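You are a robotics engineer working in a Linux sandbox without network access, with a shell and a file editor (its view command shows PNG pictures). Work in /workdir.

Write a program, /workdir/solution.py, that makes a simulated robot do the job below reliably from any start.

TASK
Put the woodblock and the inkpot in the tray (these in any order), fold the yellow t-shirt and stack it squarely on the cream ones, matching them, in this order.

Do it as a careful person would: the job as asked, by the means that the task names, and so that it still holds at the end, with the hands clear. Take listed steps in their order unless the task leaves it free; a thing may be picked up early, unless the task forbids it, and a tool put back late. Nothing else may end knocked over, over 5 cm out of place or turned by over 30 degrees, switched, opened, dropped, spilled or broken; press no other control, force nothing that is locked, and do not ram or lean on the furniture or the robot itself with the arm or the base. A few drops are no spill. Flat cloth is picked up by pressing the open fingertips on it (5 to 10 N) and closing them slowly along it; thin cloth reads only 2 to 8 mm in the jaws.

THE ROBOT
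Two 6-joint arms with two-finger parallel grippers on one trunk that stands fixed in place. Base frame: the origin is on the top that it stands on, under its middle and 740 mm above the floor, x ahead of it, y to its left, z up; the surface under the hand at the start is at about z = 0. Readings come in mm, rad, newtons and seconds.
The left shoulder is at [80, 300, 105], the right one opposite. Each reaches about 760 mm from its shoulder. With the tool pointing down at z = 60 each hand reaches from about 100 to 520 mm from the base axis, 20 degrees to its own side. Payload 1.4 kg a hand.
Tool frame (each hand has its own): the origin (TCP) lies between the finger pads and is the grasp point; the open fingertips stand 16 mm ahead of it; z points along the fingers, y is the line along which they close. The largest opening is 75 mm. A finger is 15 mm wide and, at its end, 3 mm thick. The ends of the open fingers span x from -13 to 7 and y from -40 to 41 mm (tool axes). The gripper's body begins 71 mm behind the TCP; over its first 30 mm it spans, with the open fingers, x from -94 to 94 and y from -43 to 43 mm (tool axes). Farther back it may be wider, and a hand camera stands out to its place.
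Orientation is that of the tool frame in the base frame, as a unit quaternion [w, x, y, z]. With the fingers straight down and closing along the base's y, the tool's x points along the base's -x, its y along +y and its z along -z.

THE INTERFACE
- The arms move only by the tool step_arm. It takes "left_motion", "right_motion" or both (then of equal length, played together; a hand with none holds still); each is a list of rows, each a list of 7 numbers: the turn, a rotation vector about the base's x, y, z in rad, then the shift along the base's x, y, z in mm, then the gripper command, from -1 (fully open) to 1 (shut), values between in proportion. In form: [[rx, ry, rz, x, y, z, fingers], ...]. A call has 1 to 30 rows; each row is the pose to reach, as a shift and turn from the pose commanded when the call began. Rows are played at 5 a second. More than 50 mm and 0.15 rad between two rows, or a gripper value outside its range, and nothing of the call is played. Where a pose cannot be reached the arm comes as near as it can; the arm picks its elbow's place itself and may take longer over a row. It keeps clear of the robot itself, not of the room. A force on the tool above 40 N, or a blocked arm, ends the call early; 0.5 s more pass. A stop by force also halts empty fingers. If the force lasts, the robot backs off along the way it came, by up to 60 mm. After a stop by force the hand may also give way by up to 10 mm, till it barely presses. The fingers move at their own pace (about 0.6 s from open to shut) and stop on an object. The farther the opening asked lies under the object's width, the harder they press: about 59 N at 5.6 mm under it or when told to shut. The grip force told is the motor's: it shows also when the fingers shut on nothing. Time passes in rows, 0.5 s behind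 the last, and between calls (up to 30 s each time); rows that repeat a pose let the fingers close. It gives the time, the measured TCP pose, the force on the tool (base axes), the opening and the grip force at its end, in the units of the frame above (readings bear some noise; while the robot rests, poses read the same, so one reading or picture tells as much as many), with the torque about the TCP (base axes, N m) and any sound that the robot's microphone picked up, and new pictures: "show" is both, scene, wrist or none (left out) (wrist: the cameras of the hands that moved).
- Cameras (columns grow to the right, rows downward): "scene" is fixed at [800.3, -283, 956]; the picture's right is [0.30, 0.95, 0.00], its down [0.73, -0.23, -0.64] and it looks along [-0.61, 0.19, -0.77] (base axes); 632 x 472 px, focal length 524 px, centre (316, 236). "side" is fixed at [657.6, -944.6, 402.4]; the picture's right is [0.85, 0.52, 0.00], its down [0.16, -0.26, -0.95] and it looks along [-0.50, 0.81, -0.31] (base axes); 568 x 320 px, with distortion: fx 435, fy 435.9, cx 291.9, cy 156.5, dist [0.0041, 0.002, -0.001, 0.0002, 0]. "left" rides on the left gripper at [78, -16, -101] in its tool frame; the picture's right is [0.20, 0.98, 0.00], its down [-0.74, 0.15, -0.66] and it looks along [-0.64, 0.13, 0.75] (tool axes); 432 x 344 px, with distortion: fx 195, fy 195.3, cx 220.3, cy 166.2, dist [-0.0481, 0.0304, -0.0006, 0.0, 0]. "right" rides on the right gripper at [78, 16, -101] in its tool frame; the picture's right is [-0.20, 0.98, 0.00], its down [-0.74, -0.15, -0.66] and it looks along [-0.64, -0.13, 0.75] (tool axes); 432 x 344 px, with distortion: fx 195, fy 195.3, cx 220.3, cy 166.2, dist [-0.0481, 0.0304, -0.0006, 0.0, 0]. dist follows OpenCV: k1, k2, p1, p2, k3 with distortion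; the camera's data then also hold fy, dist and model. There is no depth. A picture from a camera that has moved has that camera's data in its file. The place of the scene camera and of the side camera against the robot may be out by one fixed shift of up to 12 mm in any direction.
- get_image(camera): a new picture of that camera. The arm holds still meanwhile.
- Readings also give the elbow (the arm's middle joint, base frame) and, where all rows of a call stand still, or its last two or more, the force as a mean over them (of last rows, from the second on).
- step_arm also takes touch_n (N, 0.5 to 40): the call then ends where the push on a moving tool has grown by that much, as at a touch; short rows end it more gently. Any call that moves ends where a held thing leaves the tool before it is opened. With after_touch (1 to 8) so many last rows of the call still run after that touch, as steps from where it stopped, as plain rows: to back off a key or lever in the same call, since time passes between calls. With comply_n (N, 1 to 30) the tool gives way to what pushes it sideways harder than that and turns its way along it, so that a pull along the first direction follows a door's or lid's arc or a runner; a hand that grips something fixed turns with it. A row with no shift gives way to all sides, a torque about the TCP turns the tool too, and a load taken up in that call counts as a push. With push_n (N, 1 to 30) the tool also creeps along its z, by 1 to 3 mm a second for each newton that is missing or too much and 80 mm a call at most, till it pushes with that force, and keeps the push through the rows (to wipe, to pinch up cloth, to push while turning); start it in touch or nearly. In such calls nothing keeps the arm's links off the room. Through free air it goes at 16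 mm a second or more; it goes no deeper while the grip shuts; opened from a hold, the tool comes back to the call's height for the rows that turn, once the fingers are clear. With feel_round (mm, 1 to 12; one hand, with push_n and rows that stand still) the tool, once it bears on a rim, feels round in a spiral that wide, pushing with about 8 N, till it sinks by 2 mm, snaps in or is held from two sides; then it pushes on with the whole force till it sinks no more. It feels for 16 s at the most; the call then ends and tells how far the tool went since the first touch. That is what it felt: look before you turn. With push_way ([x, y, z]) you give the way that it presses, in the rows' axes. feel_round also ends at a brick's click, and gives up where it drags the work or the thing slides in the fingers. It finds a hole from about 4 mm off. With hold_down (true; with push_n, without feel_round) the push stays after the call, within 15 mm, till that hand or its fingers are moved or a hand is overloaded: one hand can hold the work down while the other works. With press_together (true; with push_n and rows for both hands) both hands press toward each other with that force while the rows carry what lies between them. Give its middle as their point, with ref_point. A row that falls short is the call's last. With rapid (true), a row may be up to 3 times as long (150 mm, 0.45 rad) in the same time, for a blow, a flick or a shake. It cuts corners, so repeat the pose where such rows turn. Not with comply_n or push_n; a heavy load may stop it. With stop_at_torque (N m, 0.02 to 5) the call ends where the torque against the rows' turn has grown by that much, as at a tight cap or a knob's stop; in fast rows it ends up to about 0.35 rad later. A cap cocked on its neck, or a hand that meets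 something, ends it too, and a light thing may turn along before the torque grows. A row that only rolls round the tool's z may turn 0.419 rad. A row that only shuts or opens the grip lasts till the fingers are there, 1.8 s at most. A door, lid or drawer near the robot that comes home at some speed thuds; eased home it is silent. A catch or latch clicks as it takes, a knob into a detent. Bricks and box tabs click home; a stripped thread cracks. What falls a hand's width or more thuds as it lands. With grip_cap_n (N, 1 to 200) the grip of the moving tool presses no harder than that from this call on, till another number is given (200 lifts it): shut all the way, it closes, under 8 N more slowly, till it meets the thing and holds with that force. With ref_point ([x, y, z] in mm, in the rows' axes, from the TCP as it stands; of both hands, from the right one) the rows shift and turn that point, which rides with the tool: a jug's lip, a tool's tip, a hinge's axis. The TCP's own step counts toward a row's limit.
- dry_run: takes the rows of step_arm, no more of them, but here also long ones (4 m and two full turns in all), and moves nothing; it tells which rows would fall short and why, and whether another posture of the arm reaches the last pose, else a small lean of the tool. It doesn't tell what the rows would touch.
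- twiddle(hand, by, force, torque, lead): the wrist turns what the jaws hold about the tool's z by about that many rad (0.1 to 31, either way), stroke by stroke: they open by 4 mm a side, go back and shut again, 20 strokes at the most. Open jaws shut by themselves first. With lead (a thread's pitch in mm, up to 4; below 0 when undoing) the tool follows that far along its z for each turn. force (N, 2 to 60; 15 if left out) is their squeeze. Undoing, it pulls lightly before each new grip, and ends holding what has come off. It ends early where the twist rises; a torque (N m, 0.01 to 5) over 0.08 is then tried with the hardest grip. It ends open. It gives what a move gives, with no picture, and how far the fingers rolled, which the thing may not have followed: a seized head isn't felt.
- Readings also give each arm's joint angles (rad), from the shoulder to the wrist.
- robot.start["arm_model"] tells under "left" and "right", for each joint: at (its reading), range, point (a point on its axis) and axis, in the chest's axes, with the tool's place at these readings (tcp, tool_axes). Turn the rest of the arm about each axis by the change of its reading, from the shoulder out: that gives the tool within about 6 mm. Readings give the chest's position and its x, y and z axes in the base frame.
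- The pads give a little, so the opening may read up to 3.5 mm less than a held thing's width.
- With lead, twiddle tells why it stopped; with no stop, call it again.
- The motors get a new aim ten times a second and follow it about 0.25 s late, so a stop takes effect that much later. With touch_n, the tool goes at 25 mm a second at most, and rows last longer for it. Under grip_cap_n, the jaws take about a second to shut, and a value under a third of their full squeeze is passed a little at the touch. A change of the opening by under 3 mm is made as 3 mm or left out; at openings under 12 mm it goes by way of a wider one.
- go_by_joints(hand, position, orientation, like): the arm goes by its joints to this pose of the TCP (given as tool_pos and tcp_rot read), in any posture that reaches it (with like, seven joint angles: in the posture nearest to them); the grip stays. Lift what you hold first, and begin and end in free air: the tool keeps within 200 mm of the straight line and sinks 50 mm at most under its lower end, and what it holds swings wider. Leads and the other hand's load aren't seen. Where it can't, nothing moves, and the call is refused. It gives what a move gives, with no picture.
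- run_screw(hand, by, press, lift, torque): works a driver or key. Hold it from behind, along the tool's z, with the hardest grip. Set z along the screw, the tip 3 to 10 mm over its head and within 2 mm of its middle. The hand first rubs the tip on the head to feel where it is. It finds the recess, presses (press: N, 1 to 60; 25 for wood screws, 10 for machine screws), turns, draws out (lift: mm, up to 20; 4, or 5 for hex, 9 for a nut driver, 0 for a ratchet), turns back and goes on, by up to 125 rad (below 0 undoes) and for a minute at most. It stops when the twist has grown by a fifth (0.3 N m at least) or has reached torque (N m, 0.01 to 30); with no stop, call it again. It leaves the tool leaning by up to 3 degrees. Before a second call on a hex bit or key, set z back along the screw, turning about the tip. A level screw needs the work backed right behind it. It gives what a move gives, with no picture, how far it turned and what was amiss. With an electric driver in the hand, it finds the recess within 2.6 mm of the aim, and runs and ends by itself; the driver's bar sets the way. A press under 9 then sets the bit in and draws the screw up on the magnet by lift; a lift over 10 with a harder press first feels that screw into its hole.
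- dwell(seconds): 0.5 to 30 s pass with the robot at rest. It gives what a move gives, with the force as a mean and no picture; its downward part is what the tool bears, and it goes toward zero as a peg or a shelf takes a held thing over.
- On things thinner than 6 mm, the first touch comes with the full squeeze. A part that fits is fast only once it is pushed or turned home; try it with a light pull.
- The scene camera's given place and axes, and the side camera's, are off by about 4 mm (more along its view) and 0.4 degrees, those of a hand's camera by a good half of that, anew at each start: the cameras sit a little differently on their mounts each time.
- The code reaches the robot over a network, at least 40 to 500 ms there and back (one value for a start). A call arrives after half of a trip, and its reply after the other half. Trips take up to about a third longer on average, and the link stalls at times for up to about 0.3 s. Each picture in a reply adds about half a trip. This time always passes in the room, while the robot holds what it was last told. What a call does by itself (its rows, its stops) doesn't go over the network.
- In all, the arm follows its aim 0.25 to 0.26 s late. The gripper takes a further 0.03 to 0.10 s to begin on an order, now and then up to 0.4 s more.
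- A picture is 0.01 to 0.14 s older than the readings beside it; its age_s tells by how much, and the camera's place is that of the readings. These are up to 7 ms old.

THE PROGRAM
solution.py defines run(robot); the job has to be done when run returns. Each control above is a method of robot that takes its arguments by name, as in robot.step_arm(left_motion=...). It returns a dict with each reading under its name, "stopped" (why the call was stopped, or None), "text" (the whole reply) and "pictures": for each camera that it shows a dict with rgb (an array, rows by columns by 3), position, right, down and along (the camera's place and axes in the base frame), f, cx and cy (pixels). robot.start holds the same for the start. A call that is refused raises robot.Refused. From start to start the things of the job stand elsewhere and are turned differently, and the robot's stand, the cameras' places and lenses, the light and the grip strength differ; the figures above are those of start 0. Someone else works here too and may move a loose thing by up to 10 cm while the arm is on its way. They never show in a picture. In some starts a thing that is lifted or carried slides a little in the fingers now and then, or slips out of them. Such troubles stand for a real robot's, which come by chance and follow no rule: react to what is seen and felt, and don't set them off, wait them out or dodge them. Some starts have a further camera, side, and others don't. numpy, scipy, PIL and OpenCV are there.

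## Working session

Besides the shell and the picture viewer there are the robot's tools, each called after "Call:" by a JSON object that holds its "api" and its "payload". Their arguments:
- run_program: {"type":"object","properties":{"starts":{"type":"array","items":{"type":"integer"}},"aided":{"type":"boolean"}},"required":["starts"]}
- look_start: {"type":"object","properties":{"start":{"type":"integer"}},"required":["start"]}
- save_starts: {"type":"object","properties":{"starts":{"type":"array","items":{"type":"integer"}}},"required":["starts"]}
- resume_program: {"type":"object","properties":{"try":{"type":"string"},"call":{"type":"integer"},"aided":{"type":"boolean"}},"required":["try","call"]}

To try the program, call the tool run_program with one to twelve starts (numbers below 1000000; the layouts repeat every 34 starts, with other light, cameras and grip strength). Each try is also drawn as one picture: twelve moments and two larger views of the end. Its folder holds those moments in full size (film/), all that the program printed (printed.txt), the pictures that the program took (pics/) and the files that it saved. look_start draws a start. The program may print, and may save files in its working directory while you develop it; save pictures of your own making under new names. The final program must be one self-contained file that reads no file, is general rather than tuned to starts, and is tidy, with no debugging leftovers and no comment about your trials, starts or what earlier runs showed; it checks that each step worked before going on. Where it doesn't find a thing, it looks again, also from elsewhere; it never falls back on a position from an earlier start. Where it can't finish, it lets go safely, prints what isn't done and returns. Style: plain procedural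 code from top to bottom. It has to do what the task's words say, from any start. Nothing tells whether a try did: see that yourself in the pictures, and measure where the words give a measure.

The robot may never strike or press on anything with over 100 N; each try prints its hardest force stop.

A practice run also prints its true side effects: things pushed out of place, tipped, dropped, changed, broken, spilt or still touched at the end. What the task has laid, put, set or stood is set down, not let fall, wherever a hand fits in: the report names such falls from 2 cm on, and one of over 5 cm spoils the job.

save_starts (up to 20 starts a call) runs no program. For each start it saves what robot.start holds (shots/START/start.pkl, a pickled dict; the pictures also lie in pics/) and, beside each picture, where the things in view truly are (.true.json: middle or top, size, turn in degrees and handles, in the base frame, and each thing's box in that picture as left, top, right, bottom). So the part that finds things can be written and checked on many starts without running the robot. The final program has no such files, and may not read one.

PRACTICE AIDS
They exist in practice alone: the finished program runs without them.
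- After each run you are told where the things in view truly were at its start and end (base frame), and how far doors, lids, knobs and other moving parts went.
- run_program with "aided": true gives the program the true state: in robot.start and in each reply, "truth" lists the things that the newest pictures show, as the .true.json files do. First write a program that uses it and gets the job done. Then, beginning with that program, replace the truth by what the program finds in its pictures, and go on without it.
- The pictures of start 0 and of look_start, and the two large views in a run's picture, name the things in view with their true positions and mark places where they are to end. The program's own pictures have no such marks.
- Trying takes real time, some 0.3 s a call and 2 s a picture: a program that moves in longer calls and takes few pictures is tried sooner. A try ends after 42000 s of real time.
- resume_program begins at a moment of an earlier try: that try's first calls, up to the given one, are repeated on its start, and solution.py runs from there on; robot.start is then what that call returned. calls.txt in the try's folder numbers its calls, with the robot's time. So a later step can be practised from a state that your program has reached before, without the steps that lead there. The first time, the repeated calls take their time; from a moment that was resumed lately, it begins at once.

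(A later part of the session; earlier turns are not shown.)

```bash
cd /workdir; cat src/c_hands.py src/d_things.py
```

```text
# ---------------------------------------------------------------- moves of the hands

TRAVEL, HOVER = 140.0, 36.0


def here(hand):
    return np.array([*tip_of(hand), attitude_of(hand)[0]])


def holds(hand):
    return now["opening"][hand] == 0 and now[hand + "_grip_width"] > 0.5


def swing(hand, goal, yaw, opening):
    """Waypoints up to the height of travel and round the arm's base to goal."""
    start = here(hand)
    start[2] = max(start[2], TRAVEL)
    polar = [(np.linalg.norm(point[:2] - BASE[hand][:2]), radial(hand, point), point[2], roll - radial(hand, point))
             for point, roll in ((start, start[3]), (np.asarray(goal), yaw))]
    return [start] + [(*(BASE[hand][:2] + r * unit(heading)), z, heading + roll, opening)
                      for r, heading, z, roll in np.linspace(*polar, 4)[1:]]


def hidden(balls, points):
    """Which of the points an arm hides from the scene camera."""
    rays = points - now["scene"]["position"]
    rays /= np.linalg.norm(rays, axis=1, keepdims=True)
    centres = balls - now["scene"]["position"]
    return ((centres ** 2).sum(1) - (rays @ centres.T) ** 2 < (RADII + 15) ** 2).any(1)


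def parking(hand, points):
    """Waypoints to the nearest place where an arm hides least of these points."""
    options = []
    for heading in range(-105, 61, 15) if hand == "right" else range(-30, 61, 15):
        for reach in (220, 380) if heading <= 30 else (220,):
            tip = np.array([*(BASE[hand][:2] + reach * unit(heading)), 170])
            strain, balls = arm_shape(hand, tip, attitude(heading, 10, 0))
            cost = hidden(balls, points).mean() + np.linalg.norm(tip - tip_of(hand)) / 8000
            options.append((cost + strain / 10 + (abs(tip[1]) < 140), heading, *tip))
    _, heading, *tip = min(options)
    return swing(hand, tip, heading, now["opening"][hand])


def clear_view(frame, length, width, z):
    """The scene camera's picture of a rectangle, taken with the arms out of the way; of two if one will not do."""
    points = at_height([placed(frame, a * length, b * width) for a in np.linspace(-0.5, 0.5, 9)
                        for b in np.linspace(-0.5, 0.5, 9)], z)
    views = []
    while len(views) < 2 and len(points) > 4:
        move({hand: parking(hand, points) for hand in HANDS}, 600, show="scene")
        views.append(look("scene"))
        points = points[hidden(balls_of("left"), points) | hidden(balls_of("right"), points)]
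    first, last = views[0], views[-1]
    return first | {key: np.where(first["free"], first[key], last[key]) for key in ("warm", "golden", "bright", "free")}


def let_go(hands, opening=30):
    """Opens the fingers and draws them back and up; a tilted hand rises so that its lower finger does not dig in."""
    rows = {}
    for hand in hands:
        tip, axes, width = tip_of(hand), tool_axes(hand), now[hand + "_grip_width"]
        lift = (opening - width) / 2 * abs(axes[2, 1])
        rows[hand] = [(tip - back * axes[:, 2] + [0, 0, rise + lift], axes, width + share * (opening - width))
                      for back, rise, share in ((0, 0, 0.6), (0, 0, 1), (12, 3, 1), (25, 20, 1))]
    play(rows, show="wrist")


def giving_way(ways):
    """The ways, and one for the other hand: if it holds cloth, it stays and may tilt; else it steps aside if near."""
    for hand, outward in zip(HANDS, (1, -1)):
        if hand not in ways and holds(hand):
            return ways | {hand: [tip_of(hand)]}
        if hand not in ways:
            edge = max(outward * point[1] for point in ways[OTHER[hand]]) + 260
            if outward * tip_of(hand)[1] < edge:
                return ways | {hand: swing(hand, (290, outward * max(edge + 30, 300), 170), 0, now["opening"][hand])}
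    return ways


def hover(points, yaws, z, opening, wish=0):
    """Brings open hands just over their points, each with the easiest of its yaws; returns their leans."""
    _, yaws, leans = best_grips({hand: grip_options(hand, (*points[hand], z), yaws[hand], wish) for hand in points})
    ways = {hand: swing(hand, (*point, 110 + z / 2), yaws[hand], opening) + [(*point, z + HOVER)]
            for hand, point in points.items()}
    move(giving_way(ways), 500, leans, wait=1, show="wrist")
    return leans


def pinch(points, z, leans, opening, widths, force, nudges):
    """Presses the open fingertips on the cloth and shuts them.

    A hand that holds less or more than widths tries again, shifted by the first or the second of its nudges.
    """
    for tries_left in (2, 1, 0):
        aims = {}
        for hand, point in points.items():
            # A leaning hand slides forward as it presses.
            aim = point - leans[hand] / 4 * unit(here(hand)[3])
            aims[hand] = [(*aim, max(tip_of(hand)[2], z + 25), here(hand)[3], opening), (*aim, z + 7)]
        move(giving_way(aims), 100, {hand: leans[hand] for hand in points}, show="wrist")
        play({hand: [(tip_of(hand), tool_axes(hand), share * opening) for share in (1, 1, 1, 0.6, 0.25, 0)]
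              for hand in points}, push_n=force, push_way=[0, 0, -1], show="wrist")
        if now["stopped"]:
            play({hand: [(tip_of(hand), tool_axes(hand), 0)] for hand in points})
        held = {hand: now[hand + "_grip_width"] for hand in points}
        now.setdefault("notes", []).append(("held", held))
        points = {hand: point + nudges[hand][int(held[hand] > widths[1])] for hand, point in points.items()
                  if held[hand] < 1.1 or tries_left and not widths[0] <= held[hand] <= widths[1]}
        if not points:
            return
        let_go(points, opening)
        force = 10
    raise Trouble("the fingers do not get hold of the shirt")


def carry(ways, speed, **options):
    """Moves hands that hold the shirt, and makes sure that they still do."""
    move(ways, speed, **options)
    if not all(holds(hand) or now["opening"][hand] > 0 for hand in ways):
        raise Trouble("the shirt has slipped out of the fingers")


def together(frame, places, yaws, path):
    """Waypoints for hands at their places in a frame, as that is taken through (along, across, height)."""
    return {hand: [(*placed(frame, along + a, across + b), z, yaws[hand]) for a, b, z in path]
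            for hand, (along, across) in places.items()}


# ---------------------------------------------------------------- the things that go in the tray

GRIP_HEIGHT = {"inkpot": 15.0, "woodblock": 5.0}
LIFT = {"inkpot": 54.0, "woodblock": 49.0}
SLOT = {"inkpot": -40.0, "woodblock": 40.0}


def locate(name, frame, length, width, misses=()):
    """Finds a thing in or near a rectangle: with the scene camera, else with the left hand's from several places."""
    found = find(name, clear_view(frame, length, width, 20), misses=misses)
    for y in frame[1] + np.array([0, -150, 150]):
        if found is None:
            spot = (330, np.clip(y, -50, 600), 230)
            move({"left": swing("left", spot, radial("left", spot), 75)}, 500, wait=1, show="wrist")
            found = find(name, look("left"), tip_of("left"), 330, misses=misses)
    if found is None:
        raise Trouble(f"the {name} is nowhere to be seen")
    return found


def grip_for(name, frame):
    """The easiest yaw and lean for the left hand to take a thing with; a block rather by its narrow way."""
    if name == "inkpot":
        yaws = yaws_for("left", frame, radial("left", frame) + 90, 40)
    else:
        yaws = yaws_for("left", frame, frame[2] + 90, 0) + [(yaw, 0.6) for yaw, _ in yaws_for("left", frame, frame[2], 0)]
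    return grip_options("left", (*frame[:2], GRIP_HEIGHT[name]), yaws)[0][1:3]


def pick_up(name, frame):
    """Closes in on a thing under the left hand's camera and grips it. Tells whether it holds it."""
    yaw, lean = grip_for(name, frame)
    way, height = swing("left", (*frame[:2], TRAVEL), yaw, 75), 62.0
    aside = {"right": swing("right", (280, -330, 170), 0, 75)} if tip_of("right")[1] > -280 else {}
    for _ in range(6):
        move(aside | {"left": way + [(*frame[:2], height, yaw)]}, 500, {"left": lean}, wait=1, show="wrist")
        aside = {}
        seen = find(name, look("left"), tip_of("left"), 130)
        if seen is None:
            return False
        askew = 0 if name == "inkpot" else wrap(2 * (seen[2] - frame[2])) / 2
        steady = np.linalg.norm(seen[:2] - frame[:2]) < (35 if height > 30 else 10) and abs(askew) < 12
        if steady and height < 30:
            play({"left": [(tip_of("left"), tool_axes("left"), 0)] * 2}, grip_cap_n=40)
            return 28 < now["left_grip_width"] < 54
        frame = seen
        if steady:
            yaw += askew
            way, height = [(*frame[:2], 55, yaw)], GRIP_HEIGHT[name]
        else:
            yaw, lean = grip_for(name, frame)
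            way, height = [(*tip_of("left")[:2], 75), (*frame[:2], 75, yaw)], 62.0
    return False


def set_down(name, tray, pile):
    """Carries what the left hand holds low over the table into the tray. Returns the tray as that hand sees it."""
    start, held_lean = tip_of("left"), attitude_of("left")[1]
    corner = placed(tray, 15, max(140, in_frame(tray, placed(pile, -PILE_LENGTH / 2, PILE_WIDTH / 2))[1] + 56))
    low = start[2] + 25
    way = [(*start[:2], low - 12), (*start[:2], low), (*(corner + 0.25 * (start[:2] - corner)), low)]
    for _ in range(3):
        slot = placed(tray, 0, SLOT[name])
        options = grip_options("left", (*slot, start[2] + 30), yaws_for("left", slot, tray[2] + 90, 10))
        _, yaw, lean, _ = min(options, key=lambda option: option[0] + ((option[2] - held_lean) / 25) ** 2)
        high = start[2] + LIFT[name] + 24 * abs(np.sin(np.radians(lean - held_lean)))
        way += [(*corner, high, yaw)] if way else []
        move({"left": way + [(*slot, high, yaw)]}, 160, {"left": lean}, wait=1, show="wrist")
        if now["left_grip_width"] < 20:
            return None
        seen = find("tray", look("left"), tip_of("left"), 160)
        if seen is None:
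            break
        steady, tray, way = np.linalg.norm(seen[:2] - tray[:2]) < 35, seen, []
        if steady:
            slot = placed(tray, 0, SLOT[name])
            move({"left": [(*slot, high), (*slot, high - LIFT[name] + TRAY_FLOOR)]}, 80, {"left": lean}, wait=1, show="wrist")
            let_go(["left"], now["left_grip_width"] + 13)
            return tray
    move({"left": [(*corner, high), (*start[:2], low), start]}, 160, {"left": held_lean}, wait=1)
    return None


def stow(name, tray, pile):
    """Puts a thing in the tray. Returns the tray's frame as the left hand sees it."""
    misses = []
    beside = np.array([*placed(pile, 0, 230), pile[2]])
    frame = find(name, now["overview"])
    for _ in range(6):
        if frame is None:
            frame = locate(name, beside, 340, 260, misses)
        seen = set_down(name, tray, pile) if pick_up(name, frame) else None
        if seen is None and now["opening"]["left"] > 0:
            misses.append(frame)
        if seen is None:
            let_go(["left"], 75)
            tray = locate("tray", tray, 140, 240)
        elif find(name, look("left"), placed(seen, 0, SLOT[name]), 35, TRAY_FLOOR) is not None:
            return seen
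        frame = None
    raise Trouble(f"the {name} could not be put in the tray")
```

```bash
cd /workdir; cat src/e_shirt.py src/f_run.py
```

```text
# ---------------------------------------------------------------- the shirt

# From the shirt's middle: where its shoulders are held (and how far inside its edge), and the lines of the side folds.
SHOULDERS, INSET, FOLD_LINE = {"left": 114.0, "right": -128.0}, 5.0, 95.0
# From the collar of the halved shirt: its hem and its fold; and how far from its ends the hands take it.
HEM, LENGTH, FROM_END = 48.0, 225.0, {"left": 27.0, "right": 79.0}
SHIFT, SPEED, JAWS = 42.0, 200, 60.0
END, FAR, TOUCH, TWIST = 63, 114, 32, 16


def see_shirt(frame, length, width, z):
    """A map of the shirt, which is expected within this rectangle."""
    now["overview"] = clear_view(frame, length, width, z)
    shirt = shirt_map(now["overview"], z)
    if not (shirt > 0).any():
        raise Trouble("the shirt is nowhere to be seen")
    return shirt


def find_cuff(pile):
    """The end of the sleeve that lies toward the left arm."""
    heap = GRID[shirt_map(now["overview"], 20) > 0]
    middle = heap.mean(0) if len(heap) > 1000 else (260, pile[1] - 560)
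    return end_of(see_shirt((*middle, 0), 300, 340, 3), 108, 32)


def drag_out(pile):
    """Drags the heap by its sleeve toward the left arm, which draws the collar and the shoulders out."""
    cuff = find_cuff(pile)
    yaw = min(40, radial("right", cuff) + 105)
    leans = hover({"right": cuff}, {"right": [(yaw, 0)]}, 0, 34)
    closer = end_of(shirt_map(look("right"), 3), 108, 32, cuff)
    cuff = cuff if closer is None else closer
    pinch({"right": cuff}, 0, leans, 34, (1.5, 9), 8, {"right": [-8 * unit(108)] * 2})
    # A heap near the robot is drawn outward too, so that the right hand finds room at its shoulder.
    outward = max(270 - cuff[0], 0)
    goal = np.array([320 + outward / 4, max(min(placed(pile, -63, -155)[1], max(cuff[1] + 310, -60)), cuff[1] + 240, -80)])
    on_pile = in_frame(pile, goal)[1] > -150
    first = cuff + 60 * unit(95 if cuff[0] > 230 or cuff[1] > -300 else 50)
    second = (335 + 0.7 * outward, max(first[1] + 30, goal[1] - 150))
    end = (*goal, 16 + PILE_TOP * on_pile)
    leans = best_grips({"right": grip_options("right", end, [(yaw, 0)])})[2]
    carry({"right": [(*cuff, 134), (*first, 134), (*second, 134), (*(goal + [outward / 5, -40]), 128), end],
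           "left": [here("left"), here("left"), (290, max(goal[1] + 280, 220), 170, 0)]}, 250, leans=leans)
    let_go(["right"], 40)
    now["collar"] = np.array([*(goal - [120, 200]), -12]), 0.0


def shoulder_point(collar, across):
    """A point just inside the shirt's upper edge, so far from its middle, and the heading from the edge inward."""
    inward = collar[2] - np.sign(across) * 25
    return placed(collar, np.interp(abs(across), EDGE_ACROSS, EDGE_BELOW), across) + INSET * unit(inward), inward


def aim_at_shoulder(hand, collar, across, z):
    """Where to pinch a shoulder, as the hand that hovers over it sees it."""
    shirt = shirt_map(look(hand), z + 4 + z / 6) * (np.linalg.norm(GRID - tip_of(hand)[:2], axis=-1) < 125)
    expected = np.array([*placed(collar, 7 * (hand == "left"), 0), collar[2]])
    misfit, closer = find_collar(shirt, expected, np.array([17, 17, 5]), 125, 4.5)
    now.setdefault("notes", []).append(("collar2", misfit, in_frame(collar, closer)))
    # The dragged sleeve may bulge beyond the left shoulder.
    return inside_edge(shirt, *shoulder_point(closer, across), INSET, 8 if hand == "left" else 20)


def side_places(length, side):
    """Where the hands pinch the halved shirt, from its collar: on the line of one side fold."""
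    return {"left": (length - FROM_END["left"], side * FOLD_LINE), "right": (FROM_END["right"], side * FOLD_LINE)}


def halved_place(pile, side):
    """Where the halved shirt's collar is to lie: so that the line of the side fold on that side is well on the pile."""
    return np.array([*placed(pile, -LENGTH / 2 - 12, -side * SHIFT), pile[2]])


def easier_side(pile):
    """The side (+1 left, -1 right) on which the hands most easily take the halved shirt and set it down again."""
    costs = {-1: 0.0, 1: 0.0}
    for side in costs:
        spots = [(hand, placed(halved_place(pile, side), *place)) for hand, place in side_places(LENGTH, side).items()]
        for hand, point in spots + [spots[side > 0]]:
            cost, _, lean, _ = grip_options(hand, (*point, PILE_TOP), yaws_for(hand, point, pile[2] + 90, 15))[0]
            costs[side] += cost + (max(lean - 15, 0) / 15) ** 2
    now.setdefault("notes", []).append(("costs", costs))
    return min(costs, key=costs.get)


def take_shoulders(target):
    """Pinches both shoulders, with yaws that also serve for laying the shirt down at target."""
    place, z = now["collar"]
    shirt = see_shirt((*placed(place, 70, 0), place[2]), 240, 460, z + 4)
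    misfit, collar = find_collar(shirt, place, np.array([60, 60, 35] if z == 0 else [30, 30, 12]), 128, 12)
    now.setdefault("notes", []).append(("collar1", misfit, collar, place))
    if misfit > 6:
        raise Trouble("the collar is not to be seen")
    now["collar"] = collar, z
    points, yaws, nudges = {}, {}, {}
    for hand, across in SHOULDERS.items():
        points[hand], inward = shoulder_point(collar, across)
        end = (*placed(target, *in_frame(collar, points[hand])), PILE_TOP)
        yaws[hand] = [(yaw, cost + grip_options(hand, end, [(yaw + target[2] - collar[2], 0)])[0][0])
                      for yaw, cost in yaws_for(hand, points[hand], inward, 25)]
        nudges[hand] = (7 * unit(inward), 8 * unit(heading_of(collar[:2] - points[hand])) - 4 * unit(inward))
    leans = hover(points, yaws, z, 60)
    points = {hand: aim_at_shoulder(hand, collar, across, z) for hand, across in SHOULDERS.items()}
    pinch(points, z, leans, 28, (1.1, 3.6), 8, nudges)


def halve(target, side):
    """Hangs the shirt from its shoulders and lays it down with its collar at target, its lower half under its chest."""
    line = tip_of("left") - tip_of("right")
    places = {hand: shoulder_point((0, 0, 0), across)[0] for hand, across in SHOULDERS.items()}
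    between = places["left"] - places["right"]
    taut = (np.linalg.norm(line[:2]) - np.linalg.norm(between)) / 2 + 2
    ways = {}
    for hand, outward in zip(HANDS, (1, -1)):
        below, across = places[hand] + [0, outward * taut]
        yaw = here(hand)[3] + target[2] + heading_of(between) - heading_of(line)
        # The hem touches down later where it hangs beside the pile, so that hand stays behind the other.
        late = 24 * (side * outward < 0)
        # The hem is dragged a little as it touches down, so that it trails flat behind.
        first = max(-5 - late, reach(target - [0, 0, 90], hand, -across, 210))
        path = ((first, 490 - below), (first, 430 - below), (max(78 - late, first + 45), 394 - below), (190 - late, 322 - below),
                (LENGTH + 38 - late / 2, 223 - below), (LENGTH + 28 - late / 2, 217 - below), (below + 18, 28), (below, 8))
        path = [(*placed(target, along, across), PILE_TOP + height, yaw) for along, height in path]
        ways[hand] = [tip_of(hand) + [0, 0, 90], (370, tip_of(hand)[1], 440), (340, path[0][1], path[0][2])] + path
    leans = best_grips({hand: grip_options(hand, ways[hand][-2][:3], [(ways[hand][-2][3], 0)]) for hand in HANDS})[2]
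    carry({hand: ways[hand][:4] for hand in HANDS}, 300, wait=3, show="scene")
    carry({hand: ways[hand][4:8] for hand in HANDS}, SPEED, wait=1, show="scene")
    carry({hand: ways[hand][8:10] for hand in HANDS}, SPEED, leans=leans)
    carry({hand: ways[hand][10:] for hand in HANDS}, 100, leans=leans)
    heading = heading_of(tip_of("left") - tip_of("right")) - heading_of(between)
    collar = np.mean([placed((*tip_of(hand)[:2], heading), *-places[hand]) for hand in HANDS], 0)
    now["collar"] = np.array([*collar, heading]), PILE_TOP
    let_go(HANDS, 34)


def take_side(side):
    """Pinches the halved shirt through all its layers on the line of one side fold. Returns the frame of its middle."""
    collar, z = now["collar"]
    shirt = see_shirt((*placed(collar, LENGTH / 2, 0), collar[2]), 280, 360, z + 10)
    lengths = [300 - edge_along(shirt, placed(collar, 300, side * across), collar[2] + 180, 160) for across in (0, 60, 90)]
    length = np.nanmedian(lengths + [LENGTH])
    now.setdefault("notes", []).append(("lengths", lengths, collar))
    ends = []
    for hand, inward, inset, least, wish in (("left", collar[2] + 180, 27, 3.0, 0), ("right", collar[2], 52, 3.8, 18)):
        point = placed(collar, *side_places(length, side)[hand]) + now["aside"][hand] * unit(collar[2] + 90)
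        leans = hover({hand: point}, {hand: yaws_for(hand, point, collar[2] + 90, 15)}, z, JAWS, wish)
        closer = inside_edge(shirt_map(look(hand), z + 10), point, inward, inset, 22)
        now.setdefault("notes", []).append(("aim", hand, in_frame(collar, point), in_frame(collar, closer)))
        point += 0.8 * (closer - point)
        pinch({hand: point}, z, leans, JAWS, (least, JAWS), 10, {hand: [12 * unit(inward)] * 2})
        ends.append(in_frame(collar, point - FROM_END[hand] * unit(inward))[0])
    return np.array([*placed(collar, np.mean(ends), 0), collar[2]])


def fold_sides(middle, side, pile):
    """Hangs the halved shirt from the line of one side fold and lays it on the pile, both sides under its middle."""
    z = now["collar"][1]
    yaws = {hand: here(hand)[3] + pile[2] - middle[2] for hand in HANDS}
    held = {hand: in_frame(middle, tip_of(hand)) for hand in HANDS}
    ways = together(middle, held, yaws, [(0, -20 * side, z + 100), (0, -50 * side, z + 300)])
    for hand, taut, late in (("left", 5, TWIST), ("right", -5, 0)):
        # The end without the sleeve touches down later, so its hand stays behind the other.
        for across, height in ((TOUCH + 20 + late, 372), (TOUCH + late, 295), (late / 2 - FAR, 162), (late / 2 + 5 - FAR, 154),
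                               (END - 10, 28), (END, 12)):
            across = side * across + now["aside"][hand]
            ways[hand].append((*placed(pile, held[hand][0] + taut, across), PILE_TOP + height, yaws[hand]))
    # The hand whose fingers would point away from the shirt's middle ends upright; the other one makes room.
    upright = "left" if side < 0 else "right"
    cost, _, leans = best_grips({upright: grip_options(upright, ways[upright][-1][:3], [(yaws[upright], 0)])})
    leans = leans if cost < 1.5 else {}
    carry({hand: ways[hand][:3] for hand in HANDS}, 250, wait=5, show="scene")
    carry({hand: ways[hand][3:5] for hand in HANDS}, SPEED, wait=1, show="scene")
    carry({hand: ways[hand][5:7] for hand in HANDS}, SPEED, leans=leans)
    carry({hand: ways[hand][7:] for hand in HANDS}, 100, leans=leans)
    now["collar"] = np.array([*placed(pile, -LENGTH / 2, 0), pile[2]]), PILE_TOP
    let_go(HANDS, 24)


def reach(frame, hand, along, radius):
    """How far to the left of a frame's axis, so far along it, a hand is at this radius from its arm's base."""
    base = in_frame(frame, BASE[hand])
    return base[1] + np.sqrt(max(radius ** 2 - (along - base[0]) ** 2, 0))


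def pat(pile):
    """Presses the loops of the folds flat, all round the stack."""
    spots = [placed(pile, *spot) for spot in ((-50, 68), (20, 68), (84, 68), (84, 0), (84, -68), (20, -68), (-50, -68))]
    for hand in HANDS:
        mine = [spot for spot in spots if (hand == "left") == (np.linalg.norm(spot - BASE["left"][:2]) < 530)]
        if mine:
            hover({hand: mine[0]}, {hand: [(radial(hand, mine[0]), 0)]}, PILE_TOP + 30, 30)
            move({hand: [(*spot, PILE_TOP + height, radial(hand, spot)) for spot in mine for height in (66, 8, 8, 8, 66, 66)]}, 350)


def flaws(pile):
    """What the scene camera shows to be wrong with the folded shirt's outline, in words; empty if it is neat."""
    shirt = np.minimum(see_shirt(pile, 330, 300, PILE_TOP + 6), shirt_map(now["overview"], PILE_TOP + 20))
    points = in_frame(pile, GRID[shirt > 0])
    if len(points) < 2000:
        return ["it is not on the pile"]
    low, high = np.percentile(points, [0.1, 99.9], axis=0)
    size = np.array([PILE_LENGTH, PILE_WIDTH])
    fill = len(points) * CELL ** 2 / np.prod(high - low)
    now.setdefault("notes", []).append(("outline", low, high, fill * 100))
    checks = {"its size is not that of the pile": abs(high - low - size).max() > 28,
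              "its edges are not those of the pile": max(abs(low + size / 2).max(), abs(high - size / 2).max()) > 27,
              "it is not square": fill < 0.78}
    return [words for words, wrong in checks.items() if wrong]


def put_down(pile):
    """Lowers whatever the hands still hold onto what lies below, and lets go."""
    hands = [hand for hand in HANDS if now["opening"][hand] == 0]
    if hands:
        on_board = any(abs(in_frame(pile, tip_of(hand))[1]) < 130 for hand in hands)
        move({hand: [(*tip_of(hand)[:2], min(tip_of(hand)[2], 15 + PILE_TOP * on_board))] for hand in hands}, 150)
        let_go(hands, 60)


def fold_shirt(pile):
    """Folds the shirt in half and then on both sides. What does not come out neat is laid out and folded anew."""
    side = easier_side(pile)
    pile = pile + sight_pile(pile, side)
    target = halved_place(pile, side)
    now.setdefault("notes", []).append(("target", target, PILE_TOP, side))
    drag_out(pile)
    for attempt in range(ATTEMPTS):
        try:
            take_shoulders(target)
            halve(target, side)
            fold_sides(take_side(side), side, pile)
            pat(pile)
            wrong = flaws(pile)
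        except Trouble as trouble:
            put_down(pile)
            wrong = [str(trouble)]
        if not wrong:
            return
        print(f"The shirt is not neat yet: {', '.join(wrong)}.")
    raise Trouble("the shirt does not come out neat")


def sight_pile(pile, side):
    """Each hand looks at the pile's corner where it will lay the shirt. Returns how far the scene camera is out."""
    errors = {}
    for hand, along in (("left", 80), ("right", -60)):
        point = placed(pile, along, side * 62)
        yaws = yaws_for(hand, point, pile[2] + 90, 15)
        if grip_options(hand, (*point, PILE_TOP + 18), yaws)[0][0] < 2:
            hover({hand: point}, {hand: yaws}, PILE_TOP - 18, 75)
            error = in_frame(pile, pile_beside(hand, pile))
            now.setdefault("notes", []).append(("sight", hand, error, pile))
            errors |= {hand: error} if np.linalg.norm(error) < 42 else {}
    mean = 0.9 * np.mean(list(errors.values()) or [[0, 0]], 0)
    now["aside"] = {hand: 0.9 * errors[hand][1] - mean[1] if hand in errors else 0.0 for hand in HANDS}
    now["scene shift"] = np.append(placed(pile, *mean) - pile[:2], 0)
    return now["scene shift"]


ATTEMPTS = 3


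# ---------------------------------------------------------------- the job

def survey(y):
    """Looks over the board, which is expected at y. Returns the frames of the tray and the pile."""
    now["overview"] = clear_view((330, y + 60, 0), 380, 420, 30)
    tray = find("tray", now["overview"])
    tray = locate("tray", (200, y, 0), 200, 300) if tray is None else tray
    pile = find("pile", now["overview"], placed(tray, 190, 0), 150)
    return tray, locate("pile", (*placed(tray, 190, 0), 0), 300, 300) if pile is None else pile


def slide_board(tray, goal):
    """Pushes the board sideways by its edge till the tray on it stands level with goal."""
    for _ in range(3):
        distance = in_frame(tray, goal)[1]
        if abs(distance) < 20:
            return
        way = np.sign(distance)
        start, end = (placed(tray, 122, across - way * BOARD_WIDTH / 2) for across in (-45 * way, distance))
        leans = hover({"left": start}, {"left": [(tray[2] - 90 * way, 0)]}, 0, 75, -20)
        move({"left": [(*start, 7)]}, 100, leans)
        tips = np.linspace(tip_of("left"), (*end, tip_of("left")[2]), int(abs(distance) / 14) + 4)
        play({"left": [(tip, tool_axes("left"), 75) for tip in (tips[0], *tips, tips[-1])]}, push_n=4, push_way=[0, 0, -1], show="both")
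        let_go(["left"], 75)
        tray = locate("tray", (*goal[:2], tray[2]), 140, 320)
        now.setdefault("notes", []).append(("slid", distance, in_frame(tray, goal)))
    if abs(in_frame(tray, goal)[1]) > 35:
        raise Trouble("the board does not slide to its place")


def stack_shirt(tray, pile):
    """Folds the shirt onto the pile; if that lies too far from the right arm, the board is moved over and back."""
    along, across = in_frame(pile, placed(halved_place(pile, -1), *side_places(LENGTH, -1)["right"]))
    lack = across - reach(pile, "right", along, 495)
    if lack < 35:
        return fold_shirt(pile)
    room = -in_frame(tray, find_cuff(pile))[1] - BOARD_WIDTH / 2 - 150
    nearer = placed(tray, 0, -min(lack, room, 230))
    slide_board(tray, nearer)
    moved, pile = survey(nearer[1])
    try:
        fold_shirt(pile)
    finally:
        slide_board(moved + now["scene shift"], tray + now["scene shift"])


def run(robot):
    now.update(robot.start, robot=robot, scene=robot.start["pictures"]["scene"], opening=dict.fromkeys(HANDS, 75.0))
    now["table"] = {name: table_hues(robot.start["pictures"][name]) for name in ("scene", *HANDS)}
    now["scene shift"] = np.zeros(3)
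    left_to_do = ["put the inkpot in the tray", "put the woodblock in the tray", "fold and stack the shirt"]
    try:
        glimpse = find("tray", look("scene"))
        tray, pile = survey(60 if glimpse is None else glimpse[1])
        for name in SLOT:
            tray = stow(name, tray, pile)
            left_to_do.pop(0)
        play({"left": [(tip_of("left") + [0, 0, 10], tool_axes("left"), 60)]}, grip_cap_n=200)
        stack_shirt(*survey(tray[1]))
        left_to_do.pop(0)
    except (Trouble, robot.Refused) as trouble:
        print(f"Stopped: {trouble}. Not done: {'; '.join(left_to_do)}.")
```

```bash
cd /workdir; ls; ls dev; cat dev/spy.py dev/piles.py dev/var.py
```

```text
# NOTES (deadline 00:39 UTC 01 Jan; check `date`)
## Simulator cost
- run_program: 12 starts run in PARALLEL, ~50 real s per sim s (30 alone); cloth at rest ~6. push_n pinches are very slow (4-13 sim s). Reply is ~1000 tokens/start + prints -> print little, log to log.pkl.
- A row out of reach ends the call with stopped=None (text has 'out of reach'); own IK in dev/kin.py matches readings.
- "arm would meet the robot's body" when right TCP is within ~150 mm of its base (60,-300).
## Layouts (34, shots/N has start.pkl + truth; truths.txt)
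- heap has the same shape in all layouts (shift + yaw 142..177 of centre->neck). Heap frame u->neck: sleeve C corner (78,-98), other C corner (118,-27), sleeve D corner (-94,79); truth own C (72,-84), D (-72,61).
- table front edge x=480..580, right edge y=-770..-420; board right edge y=-162..+255 (mostly ~-110), pile y=-27..376, collar of the pile toward the robot. Arm plate x<100,y -400..-200.
- left arm pinch reach r<=640 from (60,300) (tilt<=35-40, camera low), tool-down reach 468.
## Shirt: two-layer tube, body ~325 wide x ~440, sleeves droop, span ~500, fern on front. Target 189x229.
- run 004: right drags C to the left arm, left pinches C, right pinches D, lift+stretch (span 450-490), drag toward robot -> nearly flat, FRONT UP, collar (100 mm) flopped under, sleeve C often twisted. Hanging, front faces +x.
## Files: dev/kin.py (ik/fk), dev/lib1.py (motion lib), dev/util.py (proj, topview, log, pics), dev/mont.py, dev/fake.py
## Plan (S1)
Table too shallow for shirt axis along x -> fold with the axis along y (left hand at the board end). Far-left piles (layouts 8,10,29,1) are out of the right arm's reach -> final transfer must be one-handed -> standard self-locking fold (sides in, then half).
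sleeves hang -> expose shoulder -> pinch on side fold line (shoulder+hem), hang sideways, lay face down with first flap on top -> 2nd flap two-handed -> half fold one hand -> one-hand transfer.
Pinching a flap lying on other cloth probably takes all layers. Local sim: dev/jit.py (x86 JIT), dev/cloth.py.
## Context 2: use 23:42 UTC 31 Dec as the hard deadline.
P8 (primary): A drag C, B sleeve hang+lay, mid-pinch half fold (2 hands, lay away from robot, chest up), pinch on side fold line (collar end + fold end), Z-lay on the pile.
dev
pics
runs
shots
solution.py
src
start0
truths.txt
b.sh
b_eyes006.py
bench.txt
bs.py
build.sh
cloth.py
ctx.py
fake.py
fin.py
gaps.py
jit.py
kin.py
lab.py
lib0.py
lib1.py
mont.py
moved.py
notes.py
p1.py
p2.py
p_probe006.py
pair.sh
piles.py
probe006.py
r.sh
replay.py
sheet.py
sim.py
spy.py
src008
src010
src011
src012
strip.py
t1.py
t10.py
t11.py
t12.py
t13.py
t14.py
t15.py
t16.py
t17.py
t18.py
t19.py
t2.py
t3.py
t4.py
t5.py
t6.py
t7.py
t8.py
t9.py
two.sh
util.py
var.py
var_sight.py
wall.py
wr.py


# ---------------------------------------------------------------- practice logger
import pickle,time,os,sys
LOG=[];TRUTH={};TAG=['start'];VAR={}
class Spy:
    def __init__(s,robot): s.r=robot;s.Refused=robot.Refused;s.start=s.keep(robot.start,None)
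    def keep(s,r,args):
        for x in r.get('truth') or []:
            n=x['name']
            if n=='tray' and 'top' in x: n='traytop'
            if n.startswith('folded'): n='cream%d'%(x['centre'][2]>30)
            TRUTH[n]=x
        q={k:v for k,v in r.items() if k!='pictures'};q['cams']={c:{k:v for k,v in p.items() if k!='rgb'} for c,p in (r.get('pictures') or {}).items()}
        if LOG: LOG[-1]['notes']=now.pop('notes',[])+now.pop('fits',[])
        LOG.append(dict(tag=TAG[0],args=args,r=q,wall=time.time(),strain=now.pop('strain',None),opening=dict(now.get('opening',{})),state={k:now[k] for k in('scene shift',) if k in now}))
        with open('log.pkl','wb') as f: pickle.dump(LOG,f)
        if r.get('stopped') or 'out of reach' in r.get('text',''): print('STOP',TAG[0],r.get('stopped'),[l[:120] for l in r['text'].split('\n') if 'out of reach' in l])
        r={k:v for k,v in r.items() if k!='truth'};r.setdefault('pictures',{});return r
    def name(s):
        f=sys._getframe(2);ns=[]
        while f and f.f_code.co_name!='run': ns.append(f.f_code.co_name);f=f.f_back
        ns=[n for n in ns[::-1] if n not in('move','play','fold_shirt','stack_shirt','main','side_look')];TAG[0]='.'.join(ns[:1]+ns[1:][-1:])
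    def step_arm(s,**k):
        s.name();r=s.keep(s.r.step_arm(**k),k)
        if k.get('show')=='scene' and not any(now['opening'].values()) and 'side' in s.start['pictures'] and VAR.get('side',1): s.keep(s.r.get_image(camera='side'),{})
        return r
    def get_image(s,**k): s.name();return s.keep(s.r.get_image(**k),k)
def note(*a): now.setdefault('notes',[]).append(a)
def say(*a): note(*a);print(*[np.round(x,1) if isinstance(x,(float,np.ndarray,np.floating)) else x for x in a])
def side_look():
    if 'side' in now['robot'].start['pictures']: now['robot'].get_image(camera='side')
main=run
def run(robot):
    spy=Spy(robot)
    try:
        if 'before' in globals(): before(spy)
        main(spy)
        if 'after' in globals(): after()
    except Exception as e:
        import traceback;print('TROUBLE',repr(e)[:200],[t.lineno for t in traceback.extract_tb(e.__traceback__)])
    LOG[-1]['notes']=now.pop('notes',[])+now.pop('fits',[])
    with open('log.pkl','wb') as f: pickle.dump(LOG,f)
PILES=[(359,42),(431,231),(401,40),(430,-12),(412,34),(415,97),(362,-27),(394,28),(453,308),(339,78),(421,364),(409,147),(366,27),(382,62),(368,34),(388,93),(370,-19),(353,-2),(373,79),(410,190),(364,-21),(342,5),(389,-15),(433,110),(404,100),(398,7),(387,58),(371,-3),(378,4),(463,376),(370,-3),(356,91),(407,36),(402,20)]
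def truepile(): b=TRUTH['cream1'];return np.array([*b['centre'][:2],b['yaw']%180-90])
def layout(): c=TRUTH['cream1']['centre'] if 'cream1' in TRUTH else (0,0);return int(np.argmin([np.hypot(*np.subtract(p,c[:2])) for p in PILES]))
def report(t):
    y=TRUTH['yellow t-shirt'];c=in_frame(truepile(),y['corners']);note(t,c.min(0),c.max(0),in_frame(truepile(),y['neck']),y['top_z']-48)
def views(pile):
    move({'right':swing('right',(300,-330,170),0,50)},600)
    for a,b in((40,-40),(-70,40)):
        p=placed(pile,a,b);move({'left':swing('left',(*p,170),0,75)},500,show='wrist')
def before(spy):
    global ATTEMPTS
    VAR['k']=layout();ATTEMPTS=1
_pat=pat;_flaws=flaws
def pat(pile):
    now['robot'].get_image(camera='scene');side_look();report('laid');_pat(pile)
def flaws(pile):
    w=_flaws(pile);side_look();report('end');views(pile)
    return w
```

```bash
cd /workdir; cat dev/t10.py dev/t18.py; python3 dev/t10.py 012 212 214 233 205; cp pics/m.png pics/m1.png; python3 dev/t10.py 012 223 215 217 226; ls runs runs/012* | head -50
```

```text
"""per start: after the drag, hang, halved (with the pinch points), side hang, laid"""
import sys;sys.path.insert(0,'/workdir/dev')
from t9 import *
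ims=[];labs=[]
for spec in sys.argv[2:]:
    i,k=map(int,(spec+':0').split(':')[:2]);L=util.log(run,i);T0=None
    n=[n for n,e in enumerate(L) if any(x[0]=='lengths' for x in e.get('notes',[]))][k];col=[x for x in L[n]['notes'] if x[0]=='lengths'][0][2]
    hov=max(m for m in range(n) if L[m]['tag']=='take_shoulders.hover');c1=[x for e in L[:hov] for x in e.get('notes',[]) if x[0]=='collar1'][-1][2]
    lift=min(m for m in range(hov,n) if L[m]['tag'] in('lay_down.carry','halve.carry'));at(g,run,i,lift-1);tips=[tip_of(h) for h in HANDS]
    at(g,run,i,max(m for m in range(hov) if 'scene' in L[m]['r']['cams']));im,px=top(look('scene'),placed(c1,90,0),220,4);line(im,px,c1,(0,0,255))
    for t in tips: cv2.circle(im,tuple(px(t)),3,(255,0,255),-1)
    ims.append(im);labs.append(str(i))
    at(g,run,i,lift);P=(tip_of('left')+tip_of('right'))/2-[0,0,200];ims.append(util.crop(now['pictures']['scene'],P,560,N));labs.append('')
    f=min([m for m in range(n,len(L)) if L[m]['tag']=='fold_sides.carry'] or [len(L)-1]);at(g,run,i,f-1);tips=[tip_of(h) for h in HANDS];w=[now[h+'_grip_width'] for h in HANDS]
    at(g,run,i,n);im,px=top(look('scene'),placed(col,110,0),220,tips[0][2]+5);line(im,px,col,(0,0,255))
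    for t in tips: cv2.circle(im,tuple(px(t)),3,(255,0,255),-1)
    ims.append(im);labs.append('halved %.1f %.1f'%tuple(w))
    at(g,run,i,f);P=(tip_of('left')+tip_of('right'))/2-[0,0,160]
    ims.append(util.crop(now['pictures']['scene'],P,480,N) if 'scene' in now['pictures'] else im*0);labs.append('')
    m=[m for m in range(f,len(L)) if 'scene' in L[m]['r']['cams'] and L[m]['tag'].startswith(('flaws','straighten'))]
    if m:
        T0=pose([x for e in L[:m[0]+1] for x in e['r'].get('truth') or [] if x['name'].startswith('folded') and x['centre'][2]>30][-1]);at(g,run,i,m[0]);im,px=top(look('scene'),T0,160,66);cv2.polylines(im,[px(np.array([placed(T0,*q) for q in SQUARE*[229,189]]))],True,(0,0,255),1)
    ims.append(im);labs.append('')
mont(ims,'/workdir/pics/m.png',5,320,labs)
"""zoomed raw crops: t18.py run tag:cam:k[:x0:y0:w:h],... ids"""
import sys;sys.path.insert(0,'/workdir/dev')
from ctx import *
import os
run=int(sys.argv[1]);specs=[s.split(':') for s in sys.argv[2].split(',')];ims=[];labs=[]
for i in map(int,sys.argv[3:]):
    L=util.log(run,i)
    for tag,cam,k,*box in specs:
        idx=[n for n,e in enumerate(L) if e['tag']==tag and cam in e['r']['cams']]
        try:
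            n=idx[int(k)];p=pic(run,i,L,n,cam);im=p['rgb'][...,::-1].copy()
            if len(box)==4: x,y,w,h=map(int,box);im=im[y:y+h,x:x+w]
            if len(box)==1:
                y=[util.yel(e) for e in L[:n+1] if util.yel(e)][-1];im=util.crop(p,y['centre'],int(box[0]),480)
            if len(box)==2:
                y=[util.yel(e) for e in L[:n+1] if util.yel(e)][-1];im=util.crop(p,y['centre'],int(box[0]),480);h=int(240*int(box[1])/int(box[0]));im=im[240-h:240+h]
            im=np.clip(255*(im/255.)**.8,0,255).astype(np.uint8);ims.append(im);labs.append('%d %d %s %s'%(i,n,tag[-14:],cam))
        except IndexError:
            if not os.environ.get('SKIP'): ims.append(np.zeros((100,432,3),np.uint8));labs.append('')
mont(ims,'/workdir/pics/m.png',int(os.environ.get('C',len(specs))),int(os.environ.get('W',432)),labs)
runs:
003_start8
004_start0
004_start1
004_start10
004_start15
004_start17
004_start19
004_start22
004_start24
004_start28
004_start29
004_start6
004_start8
005_start0
005_start1
005_start11
005_start13
005_start15
005_start17
005_start19
005_start22
005_start28
005_start3
005_start6
005_start8
006_start1
006_start13
006_start15
006_start17
006_start18
006_start19
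006_start24
006_start25
006_start26
006_start3
006_start6
006_start9
007_start34
007_start35
007_start37
007_start39
007_start42
007_start43
007_start45
007_start47
007_start53
007_start56
007_start58
007_start60
```

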